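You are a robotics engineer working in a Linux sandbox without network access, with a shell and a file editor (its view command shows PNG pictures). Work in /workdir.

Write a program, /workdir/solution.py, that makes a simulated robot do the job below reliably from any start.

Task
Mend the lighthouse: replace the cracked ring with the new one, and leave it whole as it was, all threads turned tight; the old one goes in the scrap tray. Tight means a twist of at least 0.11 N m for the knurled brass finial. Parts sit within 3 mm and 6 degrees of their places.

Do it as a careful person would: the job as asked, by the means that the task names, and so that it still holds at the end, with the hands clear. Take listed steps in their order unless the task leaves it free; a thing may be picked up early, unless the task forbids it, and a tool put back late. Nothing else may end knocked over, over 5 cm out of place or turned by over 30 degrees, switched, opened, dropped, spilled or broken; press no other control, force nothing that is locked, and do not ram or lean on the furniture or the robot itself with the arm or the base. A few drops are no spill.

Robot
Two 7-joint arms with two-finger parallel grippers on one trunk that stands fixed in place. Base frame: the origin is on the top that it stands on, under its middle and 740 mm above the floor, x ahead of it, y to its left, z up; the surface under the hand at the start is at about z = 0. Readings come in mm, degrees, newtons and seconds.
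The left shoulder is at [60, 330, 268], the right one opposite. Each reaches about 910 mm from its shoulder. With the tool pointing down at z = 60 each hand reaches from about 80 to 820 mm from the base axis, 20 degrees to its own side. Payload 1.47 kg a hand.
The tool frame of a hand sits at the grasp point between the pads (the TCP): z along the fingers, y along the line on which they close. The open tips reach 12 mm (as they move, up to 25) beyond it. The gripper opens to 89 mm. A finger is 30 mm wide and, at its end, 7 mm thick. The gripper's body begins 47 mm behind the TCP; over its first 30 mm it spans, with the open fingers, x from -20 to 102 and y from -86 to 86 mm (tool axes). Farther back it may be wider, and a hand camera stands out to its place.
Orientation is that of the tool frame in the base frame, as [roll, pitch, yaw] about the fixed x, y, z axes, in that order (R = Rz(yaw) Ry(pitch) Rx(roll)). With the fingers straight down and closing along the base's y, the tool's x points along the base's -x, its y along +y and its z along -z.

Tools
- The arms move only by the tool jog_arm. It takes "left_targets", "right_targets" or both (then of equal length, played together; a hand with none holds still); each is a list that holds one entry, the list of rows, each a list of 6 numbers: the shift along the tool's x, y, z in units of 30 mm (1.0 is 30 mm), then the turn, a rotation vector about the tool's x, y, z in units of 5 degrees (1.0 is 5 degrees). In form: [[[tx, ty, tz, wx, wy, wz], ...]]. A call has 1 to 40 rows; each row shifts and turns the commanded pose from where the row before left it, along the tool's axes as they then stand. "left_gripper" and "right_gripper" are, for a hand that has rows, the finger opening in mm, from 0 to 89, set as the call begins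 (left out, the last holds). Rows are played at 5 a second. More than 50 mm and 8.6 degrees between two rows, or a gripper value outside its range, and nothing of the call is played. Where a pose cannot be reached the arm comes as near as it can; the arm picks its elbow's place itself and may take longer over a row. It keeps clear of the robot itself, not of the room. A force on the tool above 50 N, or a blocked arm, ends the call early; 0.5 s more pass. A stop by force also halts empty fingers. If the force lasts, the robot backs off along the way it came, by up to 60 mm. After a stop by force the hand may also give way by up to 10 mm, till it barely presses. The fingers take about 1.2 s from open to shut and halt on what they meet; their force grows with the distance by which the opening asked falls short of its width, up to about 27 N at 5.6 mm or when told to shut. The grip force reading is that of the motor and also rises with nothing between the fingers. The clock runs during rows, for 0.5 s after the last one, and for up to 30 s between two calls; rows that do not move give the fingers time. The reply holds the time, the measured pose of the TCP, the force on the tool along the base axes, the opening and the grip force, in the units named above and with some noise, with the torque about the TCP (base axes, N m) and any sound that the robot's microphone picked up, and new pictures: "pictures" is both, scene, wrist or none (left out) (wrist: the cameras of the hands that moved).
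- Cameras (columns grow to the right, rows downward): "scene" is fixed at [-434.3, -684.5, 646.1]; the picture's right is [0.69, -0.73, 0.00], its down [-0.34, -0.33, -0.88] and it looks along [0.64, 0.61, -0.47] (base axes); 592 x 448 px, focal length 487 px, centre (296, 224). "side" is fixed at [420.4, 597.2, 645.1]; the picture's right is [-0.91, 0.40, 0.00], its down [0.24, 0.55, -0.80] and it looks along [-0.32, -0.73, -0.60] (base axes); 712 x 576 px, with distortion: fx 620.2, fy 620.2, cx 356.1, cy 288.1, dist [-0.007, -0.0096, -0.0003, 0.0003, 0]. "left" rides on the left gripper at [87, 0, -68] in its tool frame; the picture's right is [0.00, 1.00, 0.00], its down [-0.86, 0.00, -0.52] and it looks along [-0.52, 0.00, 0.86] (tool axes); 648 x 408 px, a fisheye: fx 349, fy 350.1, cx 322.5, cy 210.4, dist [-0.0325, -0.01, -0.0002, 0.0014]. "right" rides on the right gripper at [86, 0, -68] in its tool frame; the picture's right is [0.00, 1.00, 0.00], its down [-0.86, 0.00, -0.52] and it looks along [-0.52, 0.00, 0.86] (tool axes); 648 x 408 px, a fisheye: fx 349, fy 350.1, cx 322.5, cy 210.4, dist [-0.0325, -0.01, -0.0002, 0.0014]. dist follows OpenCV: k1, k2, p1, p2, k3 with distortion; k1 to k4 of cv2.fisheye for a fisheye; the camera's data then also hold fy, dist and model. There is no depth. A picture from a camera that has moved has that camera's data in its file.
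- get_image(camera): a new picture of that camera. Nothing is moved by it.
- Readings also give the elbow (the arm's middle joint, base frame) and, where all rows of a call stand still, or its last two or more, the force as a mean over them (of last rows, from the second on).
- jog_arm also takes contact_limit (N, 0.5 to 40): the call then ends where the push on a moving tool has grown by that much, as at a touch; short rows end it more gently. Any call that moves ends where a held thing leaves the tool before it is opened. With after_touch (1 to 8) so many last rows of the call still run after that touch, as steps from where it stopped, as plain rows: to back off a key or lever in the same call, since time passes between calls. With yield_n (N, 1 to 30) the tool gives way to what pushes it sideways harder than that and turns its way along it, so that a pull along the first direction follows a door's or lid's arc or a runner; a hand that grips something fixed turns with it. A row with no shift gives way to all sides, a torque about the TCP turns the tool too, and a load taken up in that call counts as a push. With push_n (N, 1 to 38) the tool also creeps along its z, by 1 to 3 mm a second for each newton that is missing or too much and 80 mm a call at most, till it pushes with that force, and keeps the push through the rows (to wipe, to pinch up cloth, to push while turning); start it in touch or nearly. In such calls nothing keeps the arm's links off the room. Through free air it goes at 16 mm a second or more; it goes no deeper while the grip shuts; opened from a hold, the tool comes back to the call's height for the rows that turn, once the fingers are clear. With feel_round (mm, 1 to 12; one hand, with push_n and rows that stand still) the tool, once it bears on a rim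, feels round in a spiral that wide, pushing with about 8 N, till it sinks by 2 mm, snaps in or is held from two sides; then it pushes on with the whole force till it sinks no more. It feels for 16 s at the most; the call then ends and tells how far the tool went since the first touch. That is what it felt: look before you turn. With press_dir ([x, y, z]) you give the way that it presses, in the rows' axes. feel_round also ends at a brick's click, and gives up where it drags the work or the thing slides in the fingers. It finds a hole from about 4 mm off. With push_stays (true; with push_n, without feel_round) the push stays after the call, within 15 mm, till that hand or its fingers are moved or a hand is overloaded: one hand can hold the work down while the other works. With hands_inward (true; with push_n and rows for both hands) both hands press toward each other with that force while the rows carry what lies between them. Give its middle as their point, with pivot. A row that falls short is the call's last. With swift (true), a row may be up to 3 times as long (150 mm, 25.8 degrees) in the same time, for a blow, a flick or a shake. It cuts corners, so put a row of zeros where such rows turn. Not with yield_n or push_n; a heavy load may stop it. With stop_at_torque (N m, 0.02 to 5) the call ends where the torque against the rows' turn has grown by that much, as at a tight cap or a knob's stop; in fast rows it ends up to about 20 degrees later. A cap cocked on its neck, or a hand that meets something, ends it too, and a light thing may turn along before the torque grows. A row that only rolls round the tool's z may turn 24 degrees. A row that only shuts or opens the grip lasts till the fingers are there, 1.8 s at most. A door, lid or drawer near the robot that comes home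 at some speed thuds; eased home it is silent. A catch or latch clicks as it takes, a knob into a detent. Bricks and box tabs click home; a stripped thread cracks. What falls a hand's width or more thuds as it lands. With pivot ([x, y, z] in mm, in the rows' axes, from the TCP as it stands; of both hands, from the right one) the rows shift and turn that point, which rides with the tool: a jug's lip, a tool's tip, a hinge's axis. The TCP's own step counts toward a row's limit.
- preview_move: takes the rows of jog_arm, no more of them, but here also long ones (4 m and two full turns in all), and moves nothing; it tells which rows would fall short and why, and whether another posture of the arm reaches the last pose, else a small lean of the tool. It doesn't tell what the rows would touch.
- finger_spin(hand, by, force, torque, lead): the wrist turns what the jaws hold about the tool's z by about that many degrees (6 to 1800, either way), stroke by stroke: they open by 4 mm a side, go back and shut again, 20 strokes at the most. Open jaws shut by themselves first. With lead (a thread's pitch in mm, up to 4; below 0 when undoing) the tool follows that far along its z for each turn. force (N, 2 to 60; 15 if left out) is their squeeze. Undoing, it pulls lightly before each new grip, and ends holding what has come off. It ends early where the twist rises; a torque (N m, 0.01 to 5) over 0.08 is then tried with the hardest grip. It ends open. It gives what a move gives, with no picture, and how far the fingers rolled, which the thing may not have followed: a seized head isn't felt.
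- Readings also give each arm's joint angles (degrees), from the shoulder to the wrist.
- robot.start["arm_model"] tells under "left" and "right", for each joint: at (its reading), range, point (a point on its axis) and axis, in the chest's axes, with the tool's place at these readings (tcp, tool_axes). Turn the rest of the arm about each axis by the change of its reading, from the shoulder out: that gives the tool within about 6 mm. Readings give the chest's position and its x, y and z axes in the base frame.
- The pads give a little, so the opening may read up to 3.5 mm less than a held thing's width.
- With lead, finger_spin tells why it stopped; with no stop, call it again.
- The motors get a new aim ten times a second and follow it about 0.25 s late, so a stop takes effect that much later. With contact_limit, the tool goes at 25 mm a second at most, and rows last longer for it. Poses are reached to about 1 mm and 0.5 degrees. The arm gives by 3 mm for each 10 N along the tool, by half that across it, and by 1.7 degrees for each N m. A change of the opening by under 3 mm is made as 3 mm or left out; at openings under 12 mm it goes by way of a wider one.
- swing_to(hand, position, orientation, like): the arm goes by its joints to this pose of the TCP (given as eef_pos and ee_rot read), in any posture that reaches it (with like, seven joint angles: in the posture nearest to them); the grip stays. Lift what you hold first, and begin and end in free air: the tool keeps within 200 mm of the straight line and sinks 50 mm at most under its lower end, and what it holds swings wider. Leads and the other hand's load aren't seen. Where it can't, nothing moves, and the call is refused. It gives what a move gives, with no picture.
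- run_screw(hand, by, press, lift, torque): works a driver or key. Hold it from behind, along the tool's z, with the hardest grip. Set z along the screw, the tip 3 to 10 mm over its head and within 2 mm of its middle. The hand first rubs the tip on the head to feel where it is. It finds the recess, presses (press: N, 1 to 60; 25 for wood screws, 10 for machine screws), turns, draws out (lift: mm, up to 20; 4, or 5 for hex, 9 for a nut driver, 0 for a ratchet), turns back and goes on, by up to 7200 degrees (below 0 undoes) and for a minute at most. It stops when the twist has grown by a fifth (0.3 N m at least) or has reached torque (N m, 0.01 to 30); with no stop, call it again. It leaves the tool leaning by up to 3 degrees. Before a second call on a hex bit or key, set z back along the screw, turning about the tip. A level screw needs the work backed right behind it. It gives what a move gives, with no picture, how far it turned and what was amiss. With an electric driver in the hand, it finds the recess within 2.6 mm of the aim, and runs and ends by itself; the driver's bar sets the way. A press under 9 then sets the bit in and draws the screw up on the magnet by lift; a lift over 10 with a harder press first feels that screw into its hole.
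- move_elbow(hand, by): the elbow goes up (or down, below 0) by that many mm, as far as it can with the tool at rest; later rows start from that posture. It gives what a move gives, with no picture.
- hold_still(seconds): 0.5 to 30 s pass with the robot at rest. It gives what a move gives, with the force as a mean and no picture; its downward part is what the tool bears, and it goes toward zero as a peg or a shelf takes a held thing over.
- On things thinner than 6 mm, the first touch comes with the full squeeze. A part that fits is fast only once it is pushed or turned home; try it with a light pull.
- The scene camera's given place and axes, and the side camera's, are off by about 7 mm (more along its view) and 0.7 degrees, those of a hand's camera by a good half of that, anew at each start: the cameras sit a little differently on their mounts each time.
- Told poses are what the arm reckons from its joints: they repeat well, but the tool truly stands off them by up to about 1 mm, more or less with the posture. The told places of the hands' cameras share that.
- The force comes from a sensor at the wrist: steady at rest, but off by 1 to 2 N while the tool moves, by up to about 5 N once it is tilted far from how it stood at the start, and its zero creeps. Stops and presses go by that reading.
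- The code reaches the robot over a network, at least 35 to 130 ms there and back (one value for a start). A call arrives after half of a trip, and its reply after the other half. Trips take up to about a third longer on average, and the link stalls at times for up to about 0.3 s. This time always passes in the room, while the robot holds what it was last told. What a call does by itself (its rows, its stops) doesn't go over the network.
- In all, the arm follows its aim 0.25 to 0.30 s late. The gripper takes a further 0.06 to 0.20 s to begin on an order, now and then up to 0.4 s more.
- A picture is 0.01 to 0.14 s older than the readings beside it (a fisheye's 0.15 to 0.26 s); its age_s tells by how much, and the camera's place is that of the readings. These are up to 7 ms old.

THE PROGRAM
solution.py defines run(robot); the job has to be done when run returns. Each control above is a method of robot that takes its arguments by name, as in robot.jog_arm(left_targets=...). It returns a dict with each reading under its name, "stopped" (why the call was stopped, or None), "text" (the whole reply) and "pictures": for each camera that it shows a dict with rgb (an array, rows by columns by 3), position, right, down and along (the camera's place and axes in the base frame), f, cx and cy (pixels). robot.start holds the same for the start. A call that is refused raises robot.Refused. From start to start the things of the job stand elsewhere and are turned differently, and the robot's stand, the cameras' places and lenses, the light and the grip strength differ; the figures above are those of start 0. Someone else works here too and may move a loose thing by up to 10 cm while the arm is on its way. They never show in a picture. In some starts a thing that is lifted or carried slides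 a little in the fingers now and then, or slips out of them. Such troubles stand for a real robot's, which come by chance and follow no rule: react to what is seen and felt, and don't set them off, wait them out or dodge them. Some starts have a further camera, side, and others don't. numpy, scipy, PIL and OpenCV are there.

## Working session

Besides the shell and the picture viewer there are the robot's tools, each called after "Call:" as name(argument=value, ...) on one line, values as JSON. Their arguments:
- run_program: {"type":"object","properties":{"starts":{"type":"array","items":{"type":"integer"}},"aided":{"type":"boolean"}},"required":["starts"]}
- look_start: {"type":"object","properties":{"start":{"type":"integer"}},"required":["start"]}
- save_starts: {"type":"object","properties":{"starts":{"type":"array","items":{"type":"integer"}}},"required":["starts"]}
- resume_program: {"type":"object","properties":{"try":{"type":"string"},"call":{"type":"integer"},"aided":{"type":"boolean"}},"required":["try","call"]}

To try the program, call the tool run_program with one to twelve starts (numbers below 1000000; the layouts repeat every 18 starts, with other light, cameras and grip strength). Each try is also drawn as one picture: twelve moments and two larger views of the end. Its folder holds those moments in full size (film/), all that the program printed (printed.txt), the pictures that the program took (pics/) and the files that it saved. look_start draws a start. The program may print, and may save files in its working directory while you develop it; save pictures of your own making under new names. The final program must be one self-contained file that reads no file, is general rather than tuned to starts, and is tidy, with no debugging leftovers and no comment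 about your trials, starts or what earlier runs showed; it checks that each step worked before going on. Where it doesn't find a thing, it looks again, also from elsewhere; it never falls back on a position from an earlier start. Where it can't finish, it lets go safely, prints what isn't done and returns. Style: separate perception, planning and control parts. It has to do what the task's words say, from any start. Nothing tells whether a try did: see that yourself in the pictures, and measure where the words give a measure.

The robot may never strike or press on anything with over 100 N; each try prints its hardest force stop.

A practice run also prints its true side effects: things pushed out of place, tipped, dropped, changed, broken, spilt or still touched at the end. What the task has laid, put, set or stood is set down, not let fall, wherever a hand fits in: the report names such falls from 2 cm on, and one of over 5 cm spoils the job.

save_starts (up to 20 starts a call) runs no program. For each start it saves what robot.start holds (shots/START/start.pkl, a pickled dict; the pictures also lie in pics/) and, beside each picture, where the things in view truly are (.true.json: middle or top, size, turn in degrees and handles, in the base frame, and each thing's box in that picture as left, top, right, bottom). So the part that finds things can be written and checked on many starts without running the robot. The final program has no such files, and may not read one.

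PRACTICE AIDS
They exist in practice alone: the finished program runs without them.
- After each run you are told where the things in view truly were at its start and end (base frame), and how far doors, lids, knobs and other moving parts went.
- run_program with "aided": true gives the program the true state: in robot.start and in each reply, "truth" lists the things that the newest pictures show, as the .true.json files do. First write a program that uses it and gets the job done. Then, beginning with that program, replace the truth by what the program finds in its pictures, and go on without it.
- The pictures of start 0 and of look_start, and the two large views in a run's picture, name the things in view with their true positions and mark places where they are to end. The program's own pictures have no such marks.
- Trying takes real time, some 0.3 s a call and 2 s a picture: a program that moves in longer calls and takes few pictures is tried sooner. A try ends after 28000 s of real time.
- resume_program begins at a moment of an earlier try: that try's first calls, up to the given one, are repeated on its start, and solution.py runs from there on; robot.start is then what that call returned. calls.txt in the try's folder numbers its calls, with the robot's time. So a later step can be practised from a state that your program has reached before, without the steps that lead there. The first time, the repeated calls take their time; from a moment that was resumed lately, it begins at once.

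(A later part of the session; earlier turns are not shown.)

```bash
cd /workdir && cat src/c_see.py
```

```text
# ======================================================================================
# Perception
# ======================================================================================

class Camera:
    """A hand's camera: its lens, and its place on the tool as corrected by calibration."""

    def __init__(self, picture, origin, frame):
        self.focal = np.array([picture['f'], picture.get('fy', picture['f'])])
        self.centre = np.array([picture['cx'], picture['cy']])
        self.dist = np.array(picture.get('dist', np.zeros(4)))
        self.told_place = (np.array(picture['position']) - origin) @ frame
        self.told_axes = np.array([picture[k] for k in ('right', 'down', 'along')]) @ frame
        self.correct(np.zeros(8))
        self.calibrated = False
        self.tint = None      # of the table, in this camera's pictures

    def correct(self, error):
        """Shift along and turn about the camera's axes, then the whole tool's lean off its readings."""
        self.place = self.told_place + error[:3] @ self.told_axes
        self.axes = Rotation.from_rotvec(error[3:6], degrees=True).as_matrix() @ self.told_axes
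        self.lean = Rotation.from_rotvec([*error[6:8], 0], degrees=True).as_matrix()

    def project(self, points):
        """Pixels of points that are given in the tool frame."""
        q = (points - self.place) @ self.axes.T
        off = np.maximum(np.linalg.norm(q[..., :2], axis=-1, keepdims=True), 1e-9)
        angle = np.minimum(np.arctan2(off, q[..., 2:]), 1.45)
        bent = angle * np.polyval(np.r_[self.dist[3::-1], 1], angle ** 2)
        return self.centre + self.focal * q[..., :2] * bent / off


def ramp(x, low, high):
    return np.clip((x - low) / (high - low), 0, 1)


def sample(image, uv):
    """Values of an image at pixel places of any shape; zero outside it."""
    flat = np.nan_to_num(uv, nan=-9).astype(np.float32).reshape(-1, uv.shape[-2], 2)
    values = cv2.remap(image, flat, None, cv2.INTER_LINEAR)
    return values.reshape(uv.shape[:-1] + image.shape[2:])


class View:
    """A picture taken from a known pose of the tool. Colours are relative to the table's."""

    def __init__(self, rgb, camera, origin, frame, opening):
        self.rgb, self.camera, self.origin, self.told_frame = rgb, camera, origin, frame
        self.clear = self._past_fingers(opening)
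        self.white = self._table_colour()
        self._masks = {}

    @property
    def frame(self):
        return self.camera.lean @ self.told_frame

    @property
    def position(self):
        return self.origin + self.frame @ self.camera.place

    def project(self, points):
        return self.camera.project((points - self.origin) @ self.frame)

    def hide(self, shape, origin, frame):
        """Leave out the part of the picture that this thing covers."""
        hull = cv2.convexHull(np.int32(self.project(origin + shape.body() @ frame.T)))
        cv2.fillConvexPoly(self.clear, hull, 0)
        cv2.polylines(self.clear, [hull], True, 0, 7)

    def _past_fingers(self, opening):
        """One where the picture shows the room, zero on the fingers and the lens's rim."""
        rows, columns = np.indices(self.rgb.shape[:2])
        cx, cy = self.camera.centre
        clear = np.float32(np.hypot(columns - cx, rows - cy) < 0.98 * self.camera.focal[0])
        for piece in finger_pieces(opening):
            cv2.fillConvexPoly(clear, cv2.convexHull(np.int32(self.camera.project(piece))), 0)
        return clear

    def _table_colour(self):
        """The commonest colour in the table's plane, in front of the robot and under a hand at work."""
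        x, y = np.meshgrid(np.arange(-40, 620, 8.0), np.arange(-620, 620, 8.0))
        points = np.stack([x, y, 0 * x], -1)
        likely = np.exp(-((x - 210) / 170) ** 2 - (y / 260) ** 2) \
            + ramp(self.origin[2], 260, 200) * np.exp(-((x - self.origin[0]) ** 2 + (y - self.origin[1]) ** 2) / 120 ** 2)
        uv = self.project(points)
        seen = sample(self.clear, uv) > 0.99
        if seen.sum() < 50:
            return np.float32(np.median(self.rgb.reshape(-1, 3), 0))
        colours = np.log(np.maximum(sample(self.rgb, uv)[seen], 1.0))
        level = colours.mean(1)
        tint = colours - level[:, None]
        weight = (likely * unit(self.position - points)[..., 2] ** 2)[seen] * (level > np.log(80))
        if self.camera.tint is not None:
            weight *= np.exp(-((tint - self.camera.tint) ** 2).sum(1) / 0.05 ** 2)
        traits = np.column_stack([level / 0.15, tint / 0.025])
        seeds = traits[np.argsort(-weight)[:len(traits) // 2][::max(1, len(traits) // 60)]]
        for _ in range(3):
            votes = weight * np.exp(-0.5 * ((seeds[:, None] - traits) ** 2).sum(-1)) + 1e-30
            seeds = votes @ traits / votes.sum(1, keepdims=True)
        best = votes[np.argmax(votes.sum(1))]
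        if self.camera.tint is None:
            self.camera.tint = best @ tint / best.sum()
        return np.float32(np.exp(best @ colours / best.sum()))

    def colours(self, blur=0.6):
        return cv2.GaussianBlur(self.rgb / self.white, (0, 0), blur)

    def edges_of(self, shape):
        """The image in which this shape's edges are sharpest."""
        colours = self.colours()
        return colours - colours.mean(2, keepdims=True) if shape.framed else colours

    def mask(self, colour):
        """How much each pixel looks like this colour, from 0 to 1."""
        if colour not in self._masks:
            r, g, b = cv2.split(np.log(self.colours(0.8) + 0.04))
            warm, cool, level = r - g, b - g, (r + g + b) / 3
            rule = {
                'red': lambda: ramp(warm, 0.17, 0.37) * ramp(cool / np.maximum(warm, 0.1), -0.9, -0.5),
                'yellow': lambda: ramp(-cool, 0.17, 0.37) * ramp(warm + cool, 0.15, -0.05)
                * ramp(warm, -0.2, -0.1),
                'green': lambda: ramp(-warm, 0.12, 0.26) * ramp(cool, 0.22, 0.1),
                'blue': lambda: ramp(cool - warm, 0.28, 0.5) * ramp(cool, 0.08, 0.18),
                'dark': lambda: ramp(level, -0.5, -0.9) * ramp(np.hypot(warm, cool - 0.1), 0.36, 0.26),
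                'grey': lambda: ramp(level, 0.0, -0.18) * ramp(cool - warm, 0.08, 0.18)
                * ramp(cool - warm, 0.6, 0.45) * ramp(cool, 0.02, 0.07),
            }[colour]
            self._masks[colour] = (rule() * self.clear).astype(np.float32)
        return self._masks[colour]

    def table(self):
        """One on the bare table: smooth patches that have its colour."""
        if 'table' not in self._masks:
            log = np.log(self.colours(1.5) + 0.04)
            level = log.mean(2)
            tint = np.linalg.norm(log - level[..., None], axis=2)
            steep = np.hypot(cv2.Sobel(log, -1, 1, 0), cv2.Sobel(log, -1, 0, 1)).max(2) / 8
            plain = (steep < 0.014) & (tint < 0.08) & (abs(level) < 0.45) & (self.clear > 0)
            plain = cv2.morphologyEx(np.uint8(plain), cv2.MORPH_OPEN, np.ones((5, 5), np.uint8))
            count, patch = cv2.connectedComponents(plain, connectivity=4)
            size = np.bincount(patch.ravel(), minlength=count)
            typical = np.bincount(patch.ravel(), ((tint < 0.03) & (abs(level) < 0.2)).ravel(), count)
            good = (size > 2500) & (typical > 0.3 * size)
            good[0] = False
            self._masks['table'] = cv2.dilate(np.float32(good[patch]), np.ones((3, 3), np.uint8))
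        return self._masks['table']


@dataclass
class Trace:
    """Points of a thing's outline in its own frame, and where a picture shows them."""
    view: View
    points: np.ndarray
    normals: np.ndarray       # outward, in the picture
    found: np.ndarray = None

    def offsets(self, origin, frame):
        uv = self.view.project(origin + self.points @ frame.T)
        return np.sum((uv - self.found) * self.normals, 1)


def closed_curve(view, points, origin, frame):
    uv = view.project(origin + points @ frame.T)
    normals = unit(np.roll(uv, -1, 0) - np.roll(uv, 1, 0))[:, ::-1] * [1, -1]
    return points, normals * np.sign(np.sum((uv - uv.mean(0)) * normals))


def silhouette(view, body, origin, frame, count=72):
    """Evenly spaced points on the silhouette of a convex body, given by its corner points."""
    rays = origin + body @ frame.T - view.position
    rays = rays @ frame_along(unit(rays.mean(0)))
    flat = rays[:, :2] / rays[:, 2:]
    hull = cv2.convexHull(np.float32(flat * 1000), returnPoints=False).ravel()
    hull = np.r_[hull, hull[0]]
    along = np.r_[0, np.cumsum(np.linalg.norm(np.diff(flat[hull], axis=0), axis=1))]
    steps = np.linspace(0, along[-1], count, endpoint=False)
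    points = np.column_stack([np.interp(steps, along, body[hull, k]) for k in range(3)])
    return closed_curve(view, points, origin, frame)


def outline(view, shape, origin, frame, marks=False):
    """The silhouette of a round thing, and with marks the circles on its top, where in view."""
    curves = [silhouette(view, shape.body(), origin, frame)]
    if marks and unit(view.position - origin - shape.height * frame[:, 2]) @ frame[:, 2] > 0.5:
        curves += [closed_curve(view, circle(r, z, 24 if r < 5 else 36), origin, frame)
                   for r, z in shape.marks]
    points, normals = (np.vstack(part) for part in zip(*curves))
    uv = view.project(origin + points @ frame.T)
    seen = sample(view.clear, uv[:, None] + normals[:, None] * [[-3], [3]]).min(1) > 0.99
    return Trace(view, points[seen], normals[seen])


def snap(trace, image, origin, frame, reach):
    """Find the strongest edge across each point: a fall in a mask, any step in colours."""
    if not len(trace.points):
        return replace(trace, found=np.zeros((0, 2)))
    uv = trace.view.project(origin + trace.points @ frame.T)
    steps = np.arange(-reach - 1.25, reach + 1.26, 0.25)
    line = sample(image, uv[:, None] + trace.normals[:, None] * steps[:, None])
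    fall = line[:, :-8] - line[:, 8:]
    fall, least = (fall, 0.15) if image.ndim == 2 else (np.linalg.norm(fall, axis=2), 0.04)
    peak, rows = np.argmax(fall, 1), np.arange(len(uv))
    good = (peak > 0) & (peak < fall.shape[1] - 1) & (fall[rows, peak] > least)
    near = np.clip(fall - 0.8 * fall[rows, peak][:, None], 0, None) * (
        abs(np.arange(fall.shape[1]) - peak[:, None]) <= 5) + 1e-9
    shift = near @ steps[4:-4] / near.sum(1)
    return Trace(trace.view, trace.points[good], trace.normals[good],
                 (uv + trace.normals * shift[:, None])[good])


def contrast(trace, colour, origins, frame, depth):
    """For each origin: how well the colour lies inside the outline and not outside it."""
    if len(trace.points) < 12:
        return np.zeros(len(origins))
    mask = cv2.GaussianBlur(trace.view.mask(colour), (0, 0), depth / 2.5)
    uv = trace.view.project(origins[:, None] + trace.points @ frame.T)
    step = sample(mask, uv - depth * trace.normals) - sample(mask, uv + depth * trace.normals)
    return np.clip(step, -0.2, 1).sum(1) / max(len(trace.points), 40)


def refine(views, shape, pose_of, guess, slack, marks=True):
    """Fit the numbers from which pose_of makes (origin, frame) to the outline in the views.

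    slack tells how far each number may well lie from the guess.
    """
    x = np.array(guess, float)
    for reach, fine in ((5, False), (2.5, True), (1.5, True)):
        pose = pose_of(x)
        traces = [snap(outline(v, shape, *pose, marks=fine and marks),
                       v.edges_of(shape) if fine else v.mask(shape.colour), *pose, reach) for v in views]

        def misfit(y):
            pose = pose_of(y)
            return np.concatenate([t.offsets(*pose) for t in traces] + [(y - guess) / slack])

        x = least_squares(misfit, x, loss='cauchy', f_scale=0.7 if fine else 1.5, max_nfev=25).x
    return x


def agreement(view, shape, origin, frame):
    """How well a thing at this pose explains the picture, from 0 to 1."""
    trace = outline(view, shape, origin, frame)
    return float(contrast(trace, shape.colour, origin[None], frame, 3.0)[0])


def cover(view, shape, place):
    """The share of an upright thing's picture that has its colour."""
    inside = np.zeros(view.clear.shape, np.float32)
    cv2.fillConvexPoly(inside, cv2.convexHull(np.int32(view.project(place + shape.body()))), 1)
    return float(np.sum(inside * view.mask(shape.colour)) / max(np.sum(inside * view.clear), 200))


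def square(reach, step):
    line = np.arange(-reach, reach + step / 2, step)
    x, y = np.meshgrid(line, line)
    return np.column_stack([x.ravel(), y.ravel(), 0 * x.ravel()])


@dataclass(frozen=True)
class Sighting:
    place: np.ndarray         # middle of the underside
    yaw: float                # of an oblong thing
    score: float


def fit_upright(view, shape, near, reach=16.0):
    """Find an upright thing that stands at a known height, within reach of where it is expected."""
    oblong = any(shape.flats)
    origins = near + square(reach, max(2.0, reach / 12))
    coarse = []
    for yaw in range(0, 180, 8) if oblong else [0]:
        score = contrast(outline(view, shape, near, turned(yaw)), shape.colour, origins, turned(yaw), 4.0)
        coarse.append((score.max(), *origins[np.argmax(score), :2], yaw))
    x = refine([view], shape, lambda x: (at(x, near[2]), turned(x[2])), max(coarse)[1:],
               np.array([10, 10, 10 if oblong else 0.01]))
    place = at(x, near[2])
    return Sighting(place, x[2], agreement(view, shape, place, turned(x[2])))


def fit_on_rod(view, shape, foot, lowest):
    """Find how high a part sits on the rod."""
    level = np.eye(3)
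    origins = np.array([at(foot, z) for z in np.arange(lowest - 4, ROD_TOP + 2, 1.0)])
    score = [contrast(outline(view, shape, origin, level), shape.colour, origin[None], level, 3.0)[0]
             for origin in origins]
    place = refine([view], shape, lambda x: (x, level), origins[np.argmax(score)], np.array([0.1, 0.1, 5]))
    return Sighting(place, 0.0, agreement(view, shape, place, level))


PLAN_STEP = 4.0
PLAN = np.stack(np.meshgrid(np.arange(-100, 760, PLAN_STEP), np.arange(-800, 800, PLAN_STEP), 0.0,
                            indexing='ij'), -1)[:, :, 0]


def from_above(view, image, z=0.0):
    """An image of this view, laid out as a plan of the level z."""
    return sample(image, view.project(PLAN + z * UP))


def band_mean(plan, inner, outer):
    """Mean of a plan between two radii round each of its points."""
    n = int(outer / PLAN_STEP)
    radius = PLAN_STEP * np.hypot(*np.mgrid[-n:n + 1, -n:n + 1])
    band = np.float32((radius >= inner) & (radius <= outer))
    return cv2.filter2D(plan, -1, band / band.sum(), borderType=cv2.BORDER_CONSTANT)


def search(view, shape, count=3):
    """Likely places of a thing on the table: its colour and outline, with bare table round it."""
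    r = shape.radius
    colour = from_above(view, view.mask(shape.colour), shape.height / 2)
    inside = band_mean(colour, shape.bare, max(0.7 * r, 1.2 * shape.bare))
    alone = 1 - band_mean(colour, r + 22, r + 40)
    on_table = ramp(band_mean(from_above(view, view.table()), r + 15, r + 70), 0.1, 0.4)
    promise = inside * alone * on_table
    sightings = []
    while len(sightings) < count and promise.max() > 0.15:
        cell = np.unravel_index(np.argmax(promise), promise.shape)
        seen = fit_upright(view, shape, PLAN[cell], reach=max(12, r / 2))
        sightings.append(replace(seen, score=seen.score * on_table[cell]))
        promise[np.linalg.norm(PLAN - PLAN[cell], axis=2) < r + 20] = 0
    return sightings


def window_votes(view, place):
    """For each whole degree of a quarter turn: how well a ring's windows fit there."""
    angle, z = np.meshgrid(np.arange(360.0), WINDOW_HEIGHTS)
    radius = np.interp(z, *np.transpose(RING.shape.profile)[::-1]) + 0.7
    points = place + heading(angle) * radius[..., None] + z[..., None] * UP
    uv = view.project(points)
    facing = np.sum(unit(heading(angle) + 0.13 * UP) * unit(view.position - points), -1)
    weight = (ramp(facing, 0.25, 0.5) * (sample(view.clear, uv) > 0.99)).mean(0)
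    colours = np.log(sample(view.colours(), uv) + 0.04)
    red, level = (colours[..., 0] - colours[..., 1]).mean(0), colours.mean(2).min(0)

    def mean(values, first, last):
        return np.mean([np.roll(values, -k) for k in range(first, last + 1)], 0)

    inside = mean(red, -9, 9)
    gain = np.minimum(mean(red, -17, -11), mean(red, 11, 17)) - inside
    glazed = 0.25 + 0.75 * ramp(mean(level, -4, 4), -0.5, -1.1)
    return (np.clip(gain, 0, None) * glazed * mean(weight, -12, 12)).reshape(4, 90).sum(0)


def window_yaw(votes):
    """The yaw that the votes favour, or None where they are too weak."""
    peak = int(np.argmax(votes))
    if votes[peak] < 0.04:
        return None
    off = wrap(np.arange(90) - peak, 90)
    weight = np.clip(votes - 0.5 * votes[peak], 0, None) * (abs(off) < 12)
    return float(peak + weight @ off / weight.sum())


class TableMap:
    """Where bare table has been seen."""

    def __init__(self):
        self.bare = np.zeros(PLAN.shape[:2], np.float32)

    def add(self, view):
        steep = unit(view.position - PLAN)[..., 2] > 0.6
        self.bare = np.maximum(self.bare, from_above(view, view.table()) * steep)

    def room(self, known):
        """A plan of the distance to the nearest large unknown area; known lists (place, radius)."""
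        unknown = self.bare < 0.5
        for place, radius in known:
            unknown &= np.linalg.norm(PLAN[..., :2] - place[:2], axis=2) > radius
        unknown = cv2.morphologyEx(np.uint8(unknown), cv2.MORPH_OPEN, np.ones((7, 7), np.uint8))
        return cv2.distanceTransform(1 - unknown, cv2.DIST_L2, 3) * PLAN_STEP


def read_plan(plan, points):
    cells = np.int32(np.round((points[..., :2] - PLAN[0, 0, :2]) / PLAN_STEP))
    cells = np.clip(cells, 0, np.array(plan.shape) - 1)
    return plan[cells[..., 0], cells[..., 1]]


def calibrate(views, near, stack):
    """Correct a camera's mount from its views of the lighthouse; returns the rod's foot.

    stack lists the parts on the rod that help, being nearer to the camera than the rock.
    """
    camera, level = views[0].camera, np.eye(3)
    traces = []
    for view in views:
        start = fit_upright(view, SEA, near, reach=30).place
        place = refine([view], SEA, lambda x: (x, level), start, np.array([10, 10, 20.0]))
        if agreement(view, SEA, place, level) > 0.3:
            traces.append((snap(outline(view, SEA, place, level), view.colours(), place, level, 1.5), 0))
    if len(traces) < 3:
        raise Trouble('the rock shows in too few pictures to calibrate the camera')
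    expected = np.r_[np.zeros(8), near[:2]]
    slack = np.array([8, 8, 20, 0.8, 0.8, 0.8, 0.3, 0.3, 50, 50])
    x = expected
    for _ in range(3):
        def misfit(y):
            camera.correct(y[:8])
            return np.concatenate([t.offsets(at(y[8:], z), level) for t, z in traces] + [(y - expected) / slack])

        x = least_squares(misfit, x, loss='soft_l1', f_scale=0.3).x
        scatter = np.median(abs(misfit(x)))
        traces = [(snap(outline(view, shape, at(x[8:], z), level), view.edges_of(shape), at(x[8:], z), level, 2), z)
                  for view in views for shape, z in [(SEA, 0)] + [(k.shape, k.seat) for k in stack]]
    if scatter > 0.6:
        camera.correct(np.zeros(8))
        raise Trouble('the pictures of the rock disagree')
    camera.calibrated = True
    return at(x[8:], 0)


def fit_held(view, shape, last):
    """The hold that a picture of the held part shows, and the agreement there."""
    sight = unit((last.offset - shape.height / 2 * UP - view.camera.place) * [1, 0, 1])
    ways = np.array([np.cross([0, 1, 0], sight), [0, 1, 0], sight])

    def hold_of(x):
        return Hold(last.offset + x[:3] @ ways, last.tilt + x[3])

    def pose_of(x):
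        return hold_of(x).pose(view.origin, view.frame)

    shifts = square(12, 1.0)[:, [0, 2, 1]]
    coarse = []
    for lean in (0, -8, 8, -16, 16):
        origin, frame = pose_of(np.array([0, 0, 0, lean]))
        score = contrast(outline(view, shape, origin, frame), shape.colour,
                         origin + shifts @ ways @ view.frame.T, frame, 4.0)
        score -= 0.004 * (abs(shifts[:, 0]) + abs(lean)) + 10 / shape.radius ** 2 * abs(shifts[:, 2])
        coarse.append((score.max(), *shifts[np.argmax(score)], lean))
    x = refine([view], shape, pose_of, max(coarse)[1:], np.array([3, 1, (shape.radius / 22) ** 3, 3]))
    return hold_of(x), agreement(view, shape, *pose_of(x))


def shows_something(view, place, radius):
    """Whether any of the job's things shows on the table round this place."""
    points = np.stack([place + circle(r, 8) for r in np.arange(5, radius, 5)])
    uv = view.project(points)
    coloured = sum(view.mask(colour) for colour in ('red', 'yellow', 'green', 'blue', 'grey', 'dark'))
    return np.mean(sample(coloured * view.clear, uv) > 0.7) > 0.03
```

```bash
cd /workdir && cat src/d_plan.py src/e_arm.py
```

```text
# ======================================================================================
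# Planning
# ======================================================================================

LOW_WAY, HIGH_WAY, REST_HEIGHT = 225.0, 345.0, 400.0    # heights of the TCP on its way
MOST_ROLL = 145.0                                       # of the wrist, either way
MOST_REACH = 775.0                                      # from the shoulder to the wrist


@dataclass(eq=False)
class Thing:
    """What is known of a thing: where is 'rod', 'table', 'tray', 'hand' or 'lost'."""
    name: str
    shape: Shape
    where: str = 'lost'
    place: np.ndarray = None  # middle of its underside, as last known
    yaw: float = 0.0          # of a part: how far it is turned from the way it belongs
    kind: Kind = None


def new_part(name, kind, where):
    return Thing(name, kind.shape, where, kind=kind)


class Scene:
    """The things of the job and the table round them."""

    def __init__(self):
        self.rock, self.tray = Thing('lighthouse', SEA), Thing('scrap tray', TRAY)
        self.old, self.new = new_part('cracked ring', RING, 'rod'), new_part('new ring', RING, 'lost')
        self.upper = [new_part(name, kind, 'rod') for name, kind in
                      (('gallery', GALLERY), ('lantern', LANTERN), ('roof', ROOF), ('finial', FINIAL))]
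        self.finial = self.upper[-1]
        self.parts = [self.old, self.new] + self.upper
        self.table = TableMap()
        self.shunned = []     # spots that turned out to be taken

    def seat(self, part):
        return at(self.rock.place, part.kind.seat)

    def place_of(self, part):
        return self.seat(part) if part.where == 'rod' else part.place

    def stack(self):
        return [part for part in self.parts if part.where == 'rod']

    def blocks(self, without=()):
        blocks = ROBOT_BLOCKS + self.shunned
        if self.rock.place is not None and self.rock not in without:
            top = max([RING.seat] + [p.kind.seat + p.shape.height for p in self.stack()])
            blocks = blocks + [Block(self.rock.place, radius, height) for radius, height in
                               ((ROCK_RADIUS, ROCK_HEIGHT), (33, top), (12, ROD_TOP))]
        if self.tray.where == 'table' and self.tray not in without:
            blocks = blocks + [Block(self.tray.place, 8, TRAY.height, TRAY.flats, self.tray.yaw)]
        return blocks + [Block(p.place, p.shape.radius, p.shape.height) for p in self.parts
                         if p.where in ('table', 'tray') and p not in without]

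    def room(self):
        """A plan of the distance to what has not been seen as table or as a known thing."""
        return self.table.room([(b.place, b.radius + np.hypot(*b.flats) + 35) for b in self.blocks()])


def way(shoulder, stances, step, turn):
    """Stances at short intervals along a way through these, swinging round the shoulder."""
    ends = np.array([[azimuth(s.point - shoulder), gap(s.point, shoulder), s.point[2], s.az, s.tilt]
                     for s in stances])
    steps = []
    for first, last in zip(ends, ends[1:]):
        change = last - first
        length = np.linalg.norm([np.radians(change[0]) * max(first[1], last[1]), *change[1:3]])
        count = int(np.ceil(max(length / step, np.hypot(*change[3:]) / turn)))
        steps += [Stance(shoulder + radius * heading(bearing) + z * UP, az, tilt)
                  for bearing, radius, z, az, tilt in np.linspace(first, last, count + 1)[1:]]
    return steps or list(stances[-1:])


@dataclass(frozen=True)
class Visit:
    """How a hand goes in to a place: from ready, in free air, to goal, where it may roll by sweep."""
    arm: object
    place: np.ndarray
    ready: Stance
    goal: Stance
    sweep: float = 0.0
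    cost: float = 0.0

    def stances(self):
        rolled = [replace(self.goal, az=self.goal.az + self.sweep * share) for share in (0.5, 1)]
        return [self.ready, self.goal] + (rolled if self.sweep else [])


def make_visit(arm, place, where, hold, az, sweep=0.0):
    """Onto the rod the hand goes straight down, onto the table along its fingers."""
    goal = hold.stance(place, az)
    back = (ROD_TOP + 24 - place[2]) * UP if where == 'rod' else -105 * goal.frame[:, 2]
    return Visit(arm, place, goal.shifted(back), goal, sweep)


class Planner:
    """Chooses the arm, the way round of its hand and the spots where parts are parked."""

    def __init__(self, scene, arms, can_do):
        """can_do tells whether an arm reaches all through a visit."""
        self.scene, self.arms, self.can_do = scene, arms, can_do
        self.failed = []      # visits that went wrong, to be done in another way if there is one

    # ---- costs

    @staticmethod
    def strain(arm, stance):
        """How awkward a stance is for the arm."""
        roll = abs(stance.az - arm.bearing(stance.point))
        wrist = stance.point - 200 * stance.frame[:, 2]
        reach = gap(wrist, arm.shoulder)
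        if roll > MOST_ROLL or np.hypot(reach, wrist[2] - 170) > MOST_REACH:
            return np.inf
        return 0.6 * (roll / 90) ** 2 + ((reach - 380) / 250) ** 2 + 3 * ramp(reach, 220, 130) \
            + 4 * ramp(gap(wrist, arm.shoulder * [1, -1, 1]), 300, 200)

    @staticmethod
    def crowding(stance, cloud, blocks, room):
        """How near the hand comes to known things, and how much of it hangs low over unknown ones."""
        points = stance.point + cloud @ stance.frame.T
        clearance = min(block.distance(points).min() for block in blocks)
        unknown = ramp(read_plan(room, points), 40, 0) * (points[:, 2] < HIGH_WAY - 55)
        return np.inf if clearance < 0 else 5 * ramp(clearance, 35, 0) ** 2 + 12 * unknown.mean()

    def priced(self, visits, opening, without, extra=lambda visit: 0.0):
        """The visits that seem possible, cheapest first."""
        cloud, blocks, room = hand_points(opening), self.scene.blocks(without), self.scene.room()
        priced = []
        for visit in visits:
            cost = max(self.strain(visit.arm, s) for s in visit.stances()) + extra(visit)
            cost += sum(3 for f in self.failed if f.arm is visit.arm and gap(f.place, visit.place) < 25
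                        and abs(f.goal.az - visit.goal.az) < 25)
            if cost < np.inf:
                cost += max(self.crowding(s, cloud, blocks, room) for s in visit.stances())
            if cost < np.inf:
                priced.append(replace(visit, cost=cost))
        return sorted(priced, key=lambda visit: visit.cost)

    @staticmethod
    def azimuths(arm, place, step=10):
        return arm.bearing(place) + np.arange(-140, 141, step)

    @staticmethod
    def changing_to(arm):
        return (0 if arm.camera.calibrated else 1.5) + (0.5 if arm.resting else 0)

    def first_possible(self, visits, most=60):
        return next((visit for visit in visits[:most] if self.can_do(visit)), None)

    # ---- visits to choose from

    def sweeps(self, arm, place, hold, sense):
        """Visits to the top of the rod in which the hand rolls as far as it may."""
        visits = [make_visit(arm, place, 'rod', hold, az, sense * sweep)
                  for sweep in (180, 140, 100, 60) for az in self.azimuths(arm, place)]
        return self.priced(visits, 40, [self.scene.rock], lambda visit: (180 - abs(visit.sweep)) / 50)

    def picks(self, arm, part):
        place, hold = self.scene.place_of(part), Hold.usual(part.kind)
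        if part is self.scene.finial and part.where == 'rod':
            return self.sweeps(arm, place, hold, +1)
        visits = [make_visit(arm, place, part.where, hold, az) for az in self.azimuths(arm, place)]
        below = {'rod': self.scene.rock, 'tray': self.scene.tray}.get(part.where)
        return self.priced(visits, part.kind.width + part.kind.spare, [part, below])

    def puts(self, arm, part, where, hold):
        """Visits that put a part on the rod or in the tray, whichever way round it comes to lie."""
        scene = self.scene
        if part is scene.finial:
            return self.sweeps(arm, scene.seat(part), hold, -1)
        place = scene.seat(part) if where == 'rod' else at(scene.tray.place, TRAY_FLOOR)
        visits = [make_visit(arm, place, where, hold, az) for az in self.azimuths(arm, place)]
        return self.priced(visits, part.kind.width + 12, [part, scene.rock if where == 'rod' else scene.tray])

    def fitting(self, puts, part, where, twist):
        """Those of the puts that leave the part the right way round; twist is its yaw less the hand's."""
        if where != 'rod' or part is self.scene.finial:
            return puts
        return [put for put in puts if abs(wrap(put.goal.az + twist, part.kind.period)) <= 5]

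    def parking(self, arm, part, hold, onward=None):
        """Visits that stand a part on bare table near the lighthouse, within reach of an onward arm too."""
        scene = self.scene
        spots = np.round(scene.rock.place) + square(320, 20.0)
        room = read_plan(scene.room(), spots)
        apart = np.min([block.level_distance(spots) for block in scene.blocks([part])], 0)
        cost = np.linalg.norm(spots - scene.rock.place, axis=1) / 90 + 3 * ramp(apart, 115, 55) \
            + 3 * ramp(room, 150, 60) + 3 * ramp(spots[:, 0], 190, 90)
        for user in filter(None, (arm, onward)):
            cost += ((np.linalg.norm(spots - user.shoulder, axis=1) - 380) / 200) ** 2
        cost[(room < 55) | (apart < 55) | (read_plan(band_mean(scene.table.bare, 0, 45), spots) < 0.97)] = np.inf
        best = [k for k in np.argsort(cost)[:10] if cost[k] < np.inf]
        visits = [replace(make_visit(arm, spots[k], 'table', hold, az), cost=cost[k])
                  for k in best for az in self.azimuths(arm, spots[k], 20)]
        return self.priced(visits, part.kind.width + 16, [part], lambda visit: visit.cost)

    # ---- choices

    def pick(self, part, where):
        """How to take a part so that the same hand can put it there; failing that, how to take it at all."""
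        whole, halves, verdicts = [], [], {}
        for arm in self.arms:
            picks = self.picks(arm, part)
            halves += picks
            puts = [] if where == 'table' else self.puts(arm, part, where, Hold.usual(part.kind))
            whole += [(pick.cost + put.cost + self.changing_to(arm), pick, put) for pick in picks
                      for put in self.fitting(puts, part, where, part.yaw - pick.goal.az)]

        def possible(visit):
            if id(visit) not in verdicts and len(verdicts) < 120:
                verdicts[id(visit)] = self.can_do(visit)
            return verdicts.get(id(visit), False)

        for _, pick, put in sorted(whole, key=lambda option: option[0]):
            if verdicts.get(id(put), True) and possible(pick) and possible(put):
                return pick
        halves = [pick for pick in halves if verdicts.get(id(pick), True)]
        pick = self.first_possible(sorted(halves, key=lambda pick: pick.cost + self.changing_to(pick.arm)))
        if pick is None:
            raise Trouble(f'no hand can get at the {part.name}')
        return pick

    def put(self, arm, part, where):
        """How to put the held part on the rod or in the tray, or None."""
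        twist = part.yaw - arm.taken_at
        puts = self.fitting(self.puts(arm, part, where, arm.hold), part, where, twist)
        if where == 'rod' and part is not self.scene.finial:
            puts = [make_visit(arm, put.place, where, arm.hold,
                               put.goal.az - wrap(put.goal.az + twist, part.kind.period)) for put in puts]
        return self.first_possible(puts)

    def park(self, arm, part, hand_over=False):
        onward = next(other for other in self.arms if other is not arm) if hand_over else None
        visit = self.first_possible(self.parking(arm, part, arm.hold, onward))
        if visit is None:
            raise Trouble(f'there is no spot to set the {part.name} down')
        return visit

    def sweep(self, arms, sense):
        """How one of these arms rolls its hand round the finial's place."""
        place, hold = self.scene.seat(self.scene.finial), Hold.usual(FINIAL)
        visits = [visit for arm in arms for visit in self.sweeps(arm, place, hold, sense)]
        visit = self.first_possible(sorted(visits, key=lambda visit: visit.cost + self.changing_to(visit.arm)), 120)
        if visit is None:
            raise Trouble('no hand can turn above the lighthouse')
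        return visit

    def lookout(self, arms, place, z, aside=0.0, unlike=()):
        """A stance from which the camera looks down at a place, from another side than those listed."""
        stances = [(arm, Stance(at(place, z) + aside * heading(az), az))
                   for arm in arms for az in self.azimuths(arm, place, 20)
                   if all(abs(wrap(az - other)) > 35 for other in unlike)]
        visits = self.priced([Visit(arm, place, stance, stance) for arm, stance in stances], 89, (),
                             lambda visit: self.changing_to(visit.arm) / 2)
        return self.first_possible(visits, 20)

    def routes(self, arm, goal):
        """Ways to the goal that keep clear of everything, the lowest first; the last leads over all."""
        start = arm.stance
        cloud = hand_points(arm.opening)
        if arm.part:
            origin, frame = arm.hold.pose(np.zeros(3), np.eye(3))
            cloud = np.vstack([cloud, origin + arm.part.shape.body()[::6] @ frame.T])
        blocks, room = self.scene.blocks(), self.scene.room()
        for level in (min(start.point[2], goal.point[2], LOW_WAY), 200, LOW_WAY, HIGH_WAY):
            stances = [end.at_height(max(level, end.point[2])) for end in (start, goal)]
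            points = np.vstack([s.point + cloud @ s.frame.T for s in way(arm.shoulder, stances, 25, 15)])
            low = points[points[:, 2] < min(level + 20, HIGH_WAY - 55)]
            if level == HIGH_WAY or (min(block.distance(points).min() for block in blocks) > 15
                                     and read_plan(room, low).min(initial=99) > 25):
                yield stances + [goal]

    def route(self, arm, goal):
        return next(self.routes(arm, goal))
# ======================================================================================
# Control: one arm
# ======================================================================================

STILL = [0.0] * 6
SIDE_STIFFNESS, PUSH_STIFFNESS = 6.7, 3.4     # of the arm, N per mm


class Arm:
    """Moves one arm, and keeps its readings and what it holds."""

    def __init__(self, robot, side):
        self.robot, self.side, self.shoulder = robot, side, SHOULDERS[side]
        self.reply = robot.start
        self.camera = Camera(robot.start['pictures'][side], self.origin, self.frame)
        self.resting = False
        self.part = self.hold = None
        self.taken_at = 0.0   # the hand's azimuth when it took the part
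        self.way_out = None   # the stance to back off to, while the hand is in among things
        self.free_force = self._read('contact_force')

    # ---- readings

    def _read(self, name):
        return np.array(self.reply[f'{self.side}_{name}'], float)

    @property
    def origin(self):
        return self._read('eef_pos')

    @property
    def frame(self):
        return Rotation.from_euler('xyz', self._read('ee_rot'), degrees=True).as_matrix()

    @property
    def opening(self):
        return float(self._read('opening'))

    @property
    def push(self):
        """The force on the tool, less what it read in free air."""
        return self._read('contact_force') - self.free_force

    def bearing(self, point):
        return float(azimuth(point - self.shoulder))

    @property
    def stance(self):
        frame = self.frame
        az = azimuth(np.cross(UP, frame[:, 1]))
        about = self.bearing(self.origin) + self._read('joint angles')[6] * np.sign(self.shoulder[1])
        tilt = np.degrees(np.arctan2(-frame[:, 2] @ heading(az), -frame[2, 2]))
        return Stance(self.origin, about + wrap(az - about), tilt)

    def grips(self, kind):
        return abs(self.opening - kind.width) < 4.5 and self._read('finger_force') > 8

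    # ---- moves

    def _rows(self, stances):
        rows, origin, frame = [], self.origin, self.frame
        for stance in stances:
            turn = Rotation.from_matrix(frame.T @ stance.frame).as_rotvec(degrees=True)
            rows.append(np.r_[(stance.point - origin) @ frame / 30, turn / 5].tolist())
            origin, frame = stance.point, stance.frame
        return rows

    def _play(self, rows, opening=None, **stops):
        """Play rows; tells whether they were stopped."""
        if opening is not None:
            stops[f'{self.side}_gripper'] = float(np.clip(opening, 0, 89))
        self.reply = self.robot.jog_arm(**{f'{self.side}_targets': [rows]}, **stops)
        self.resting = False
        if self.part and not self.grips(self.part.kind):
            part, self.part = self.part, None
            part.where, part.place = 'lost', at(self.origin, 0)
            raise Trouble(f'the {part.name} has left the fingers')
        return bool(self.reply['stopped'])

    def reaches(self, stances):
        rows = self._rows(way(self.shoulder, [self.stance] + stances, 90, 30))
        reply = self.robot.preview_move(**{f'{self.side}_targets': [rows[:40]]})
        return 'fall short' not in reply['text']

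    def _follow(self, stances, step, opening=None, **stops):
        """Move through stances; tells whether a stop ended the move."""
        steps = way(self.shoulder, [self.stance] + stances, step, 7.5)
        for k in range(0, len(steps), 38):
            if self._play(self._rows(steps[k:k + 38]) + [STILL] * 2 * (k + 38 >= len(steps)), opening, **stops):
                return True
        miss = Rotation.from_matrix(self.frame.T @ stances[-1].frame).magnitude()
        if np.linalg.norm(self.origin - stances[-1].point) > 6 or np.degrees(miss) > 4:
            raise Trouble(f'the {self.side} arm fell short')
        return False

    def go(self, stances, opening=None):
        """Move through free air."""
        if self._follow(stances, 30 if self.part else 40, opening):
            raise Trouble(f'the {self.side} arm was stopped on its way')

    def feel(self, goal, step=5.0, limit=5.0):
        """Move slowly toward a stance; tells whether the tool touched something."""
        return self._follow([goal], step, contact_limit=limit)

    def trim(self, goal, within=0.7):
        """Make up for the small error with which the arm lands."""
        for _ in range(2):
            if np.linalg.norm(self.origin - goal.point) > within:
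                self.go([goal])

    def relieve(self, keep=0.5):
        """Give way to the push on the tool, but for a light press downward."""
        self.wait()
        for _ in range(2):
            push = self.push
            shift = at(push / SIDE_STIFFNESS, max(push[2] - keep, 0) / PUSH_STIFFNESS)
            if np.linalg.norm(shift) < 0.25:
                break
            self._play([np.r_[np.clip(shift, -4, 4) @ self.frame / 30, 0, 0, 0].tolist()] + [STILL] * 2)

    def slide(self, z, step):
        """Move straight up or down along the rod, giving way where it rubs; tells whether z was reached."""
        last = np.inf
        for _ in range(10):
            if not self.feel(self.stance.at_height(z), step, 3.5):
                return True
            here = self.origin[2]
            self.relieve()
            if abs(here - last) < 1.0:
                break
            last, step = here, min(step, 2.0)
        return False

    def roll(self, angle, rise=0.0, opening=None, step=20.5, **stops):
        """Set the fingers, then turn the hand about its own axis by this much azimuth while it rises."""
        count = max(1, int(np.ceil(abs(angle) / step)))
        row = [0, 0, -rise / count / 30, 0, 0, -angle / count / 5]
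        return self._play([STILL] * 2 * (opening is not None) + [row] * count + [STILL] * 2, opening, **stops)

    def set_fingers(self, opening):
        self._play([STILL] * 2, opening)

    def wait(self, seconds=0.5):
        self.reply = self.robot.hold_still(seconds=seconds)

    def look(self):
        """A picture with the arm at rest in free air."""
        self.wait()
        self.free_force = self._read('contact_force')
        rgb = self.robot.get_image(camera=self.side)['pictures'][self.side]['rgb']
        return View(np.asarray(rgb), self.camera, self.origin, self.frame, self.opening)
```

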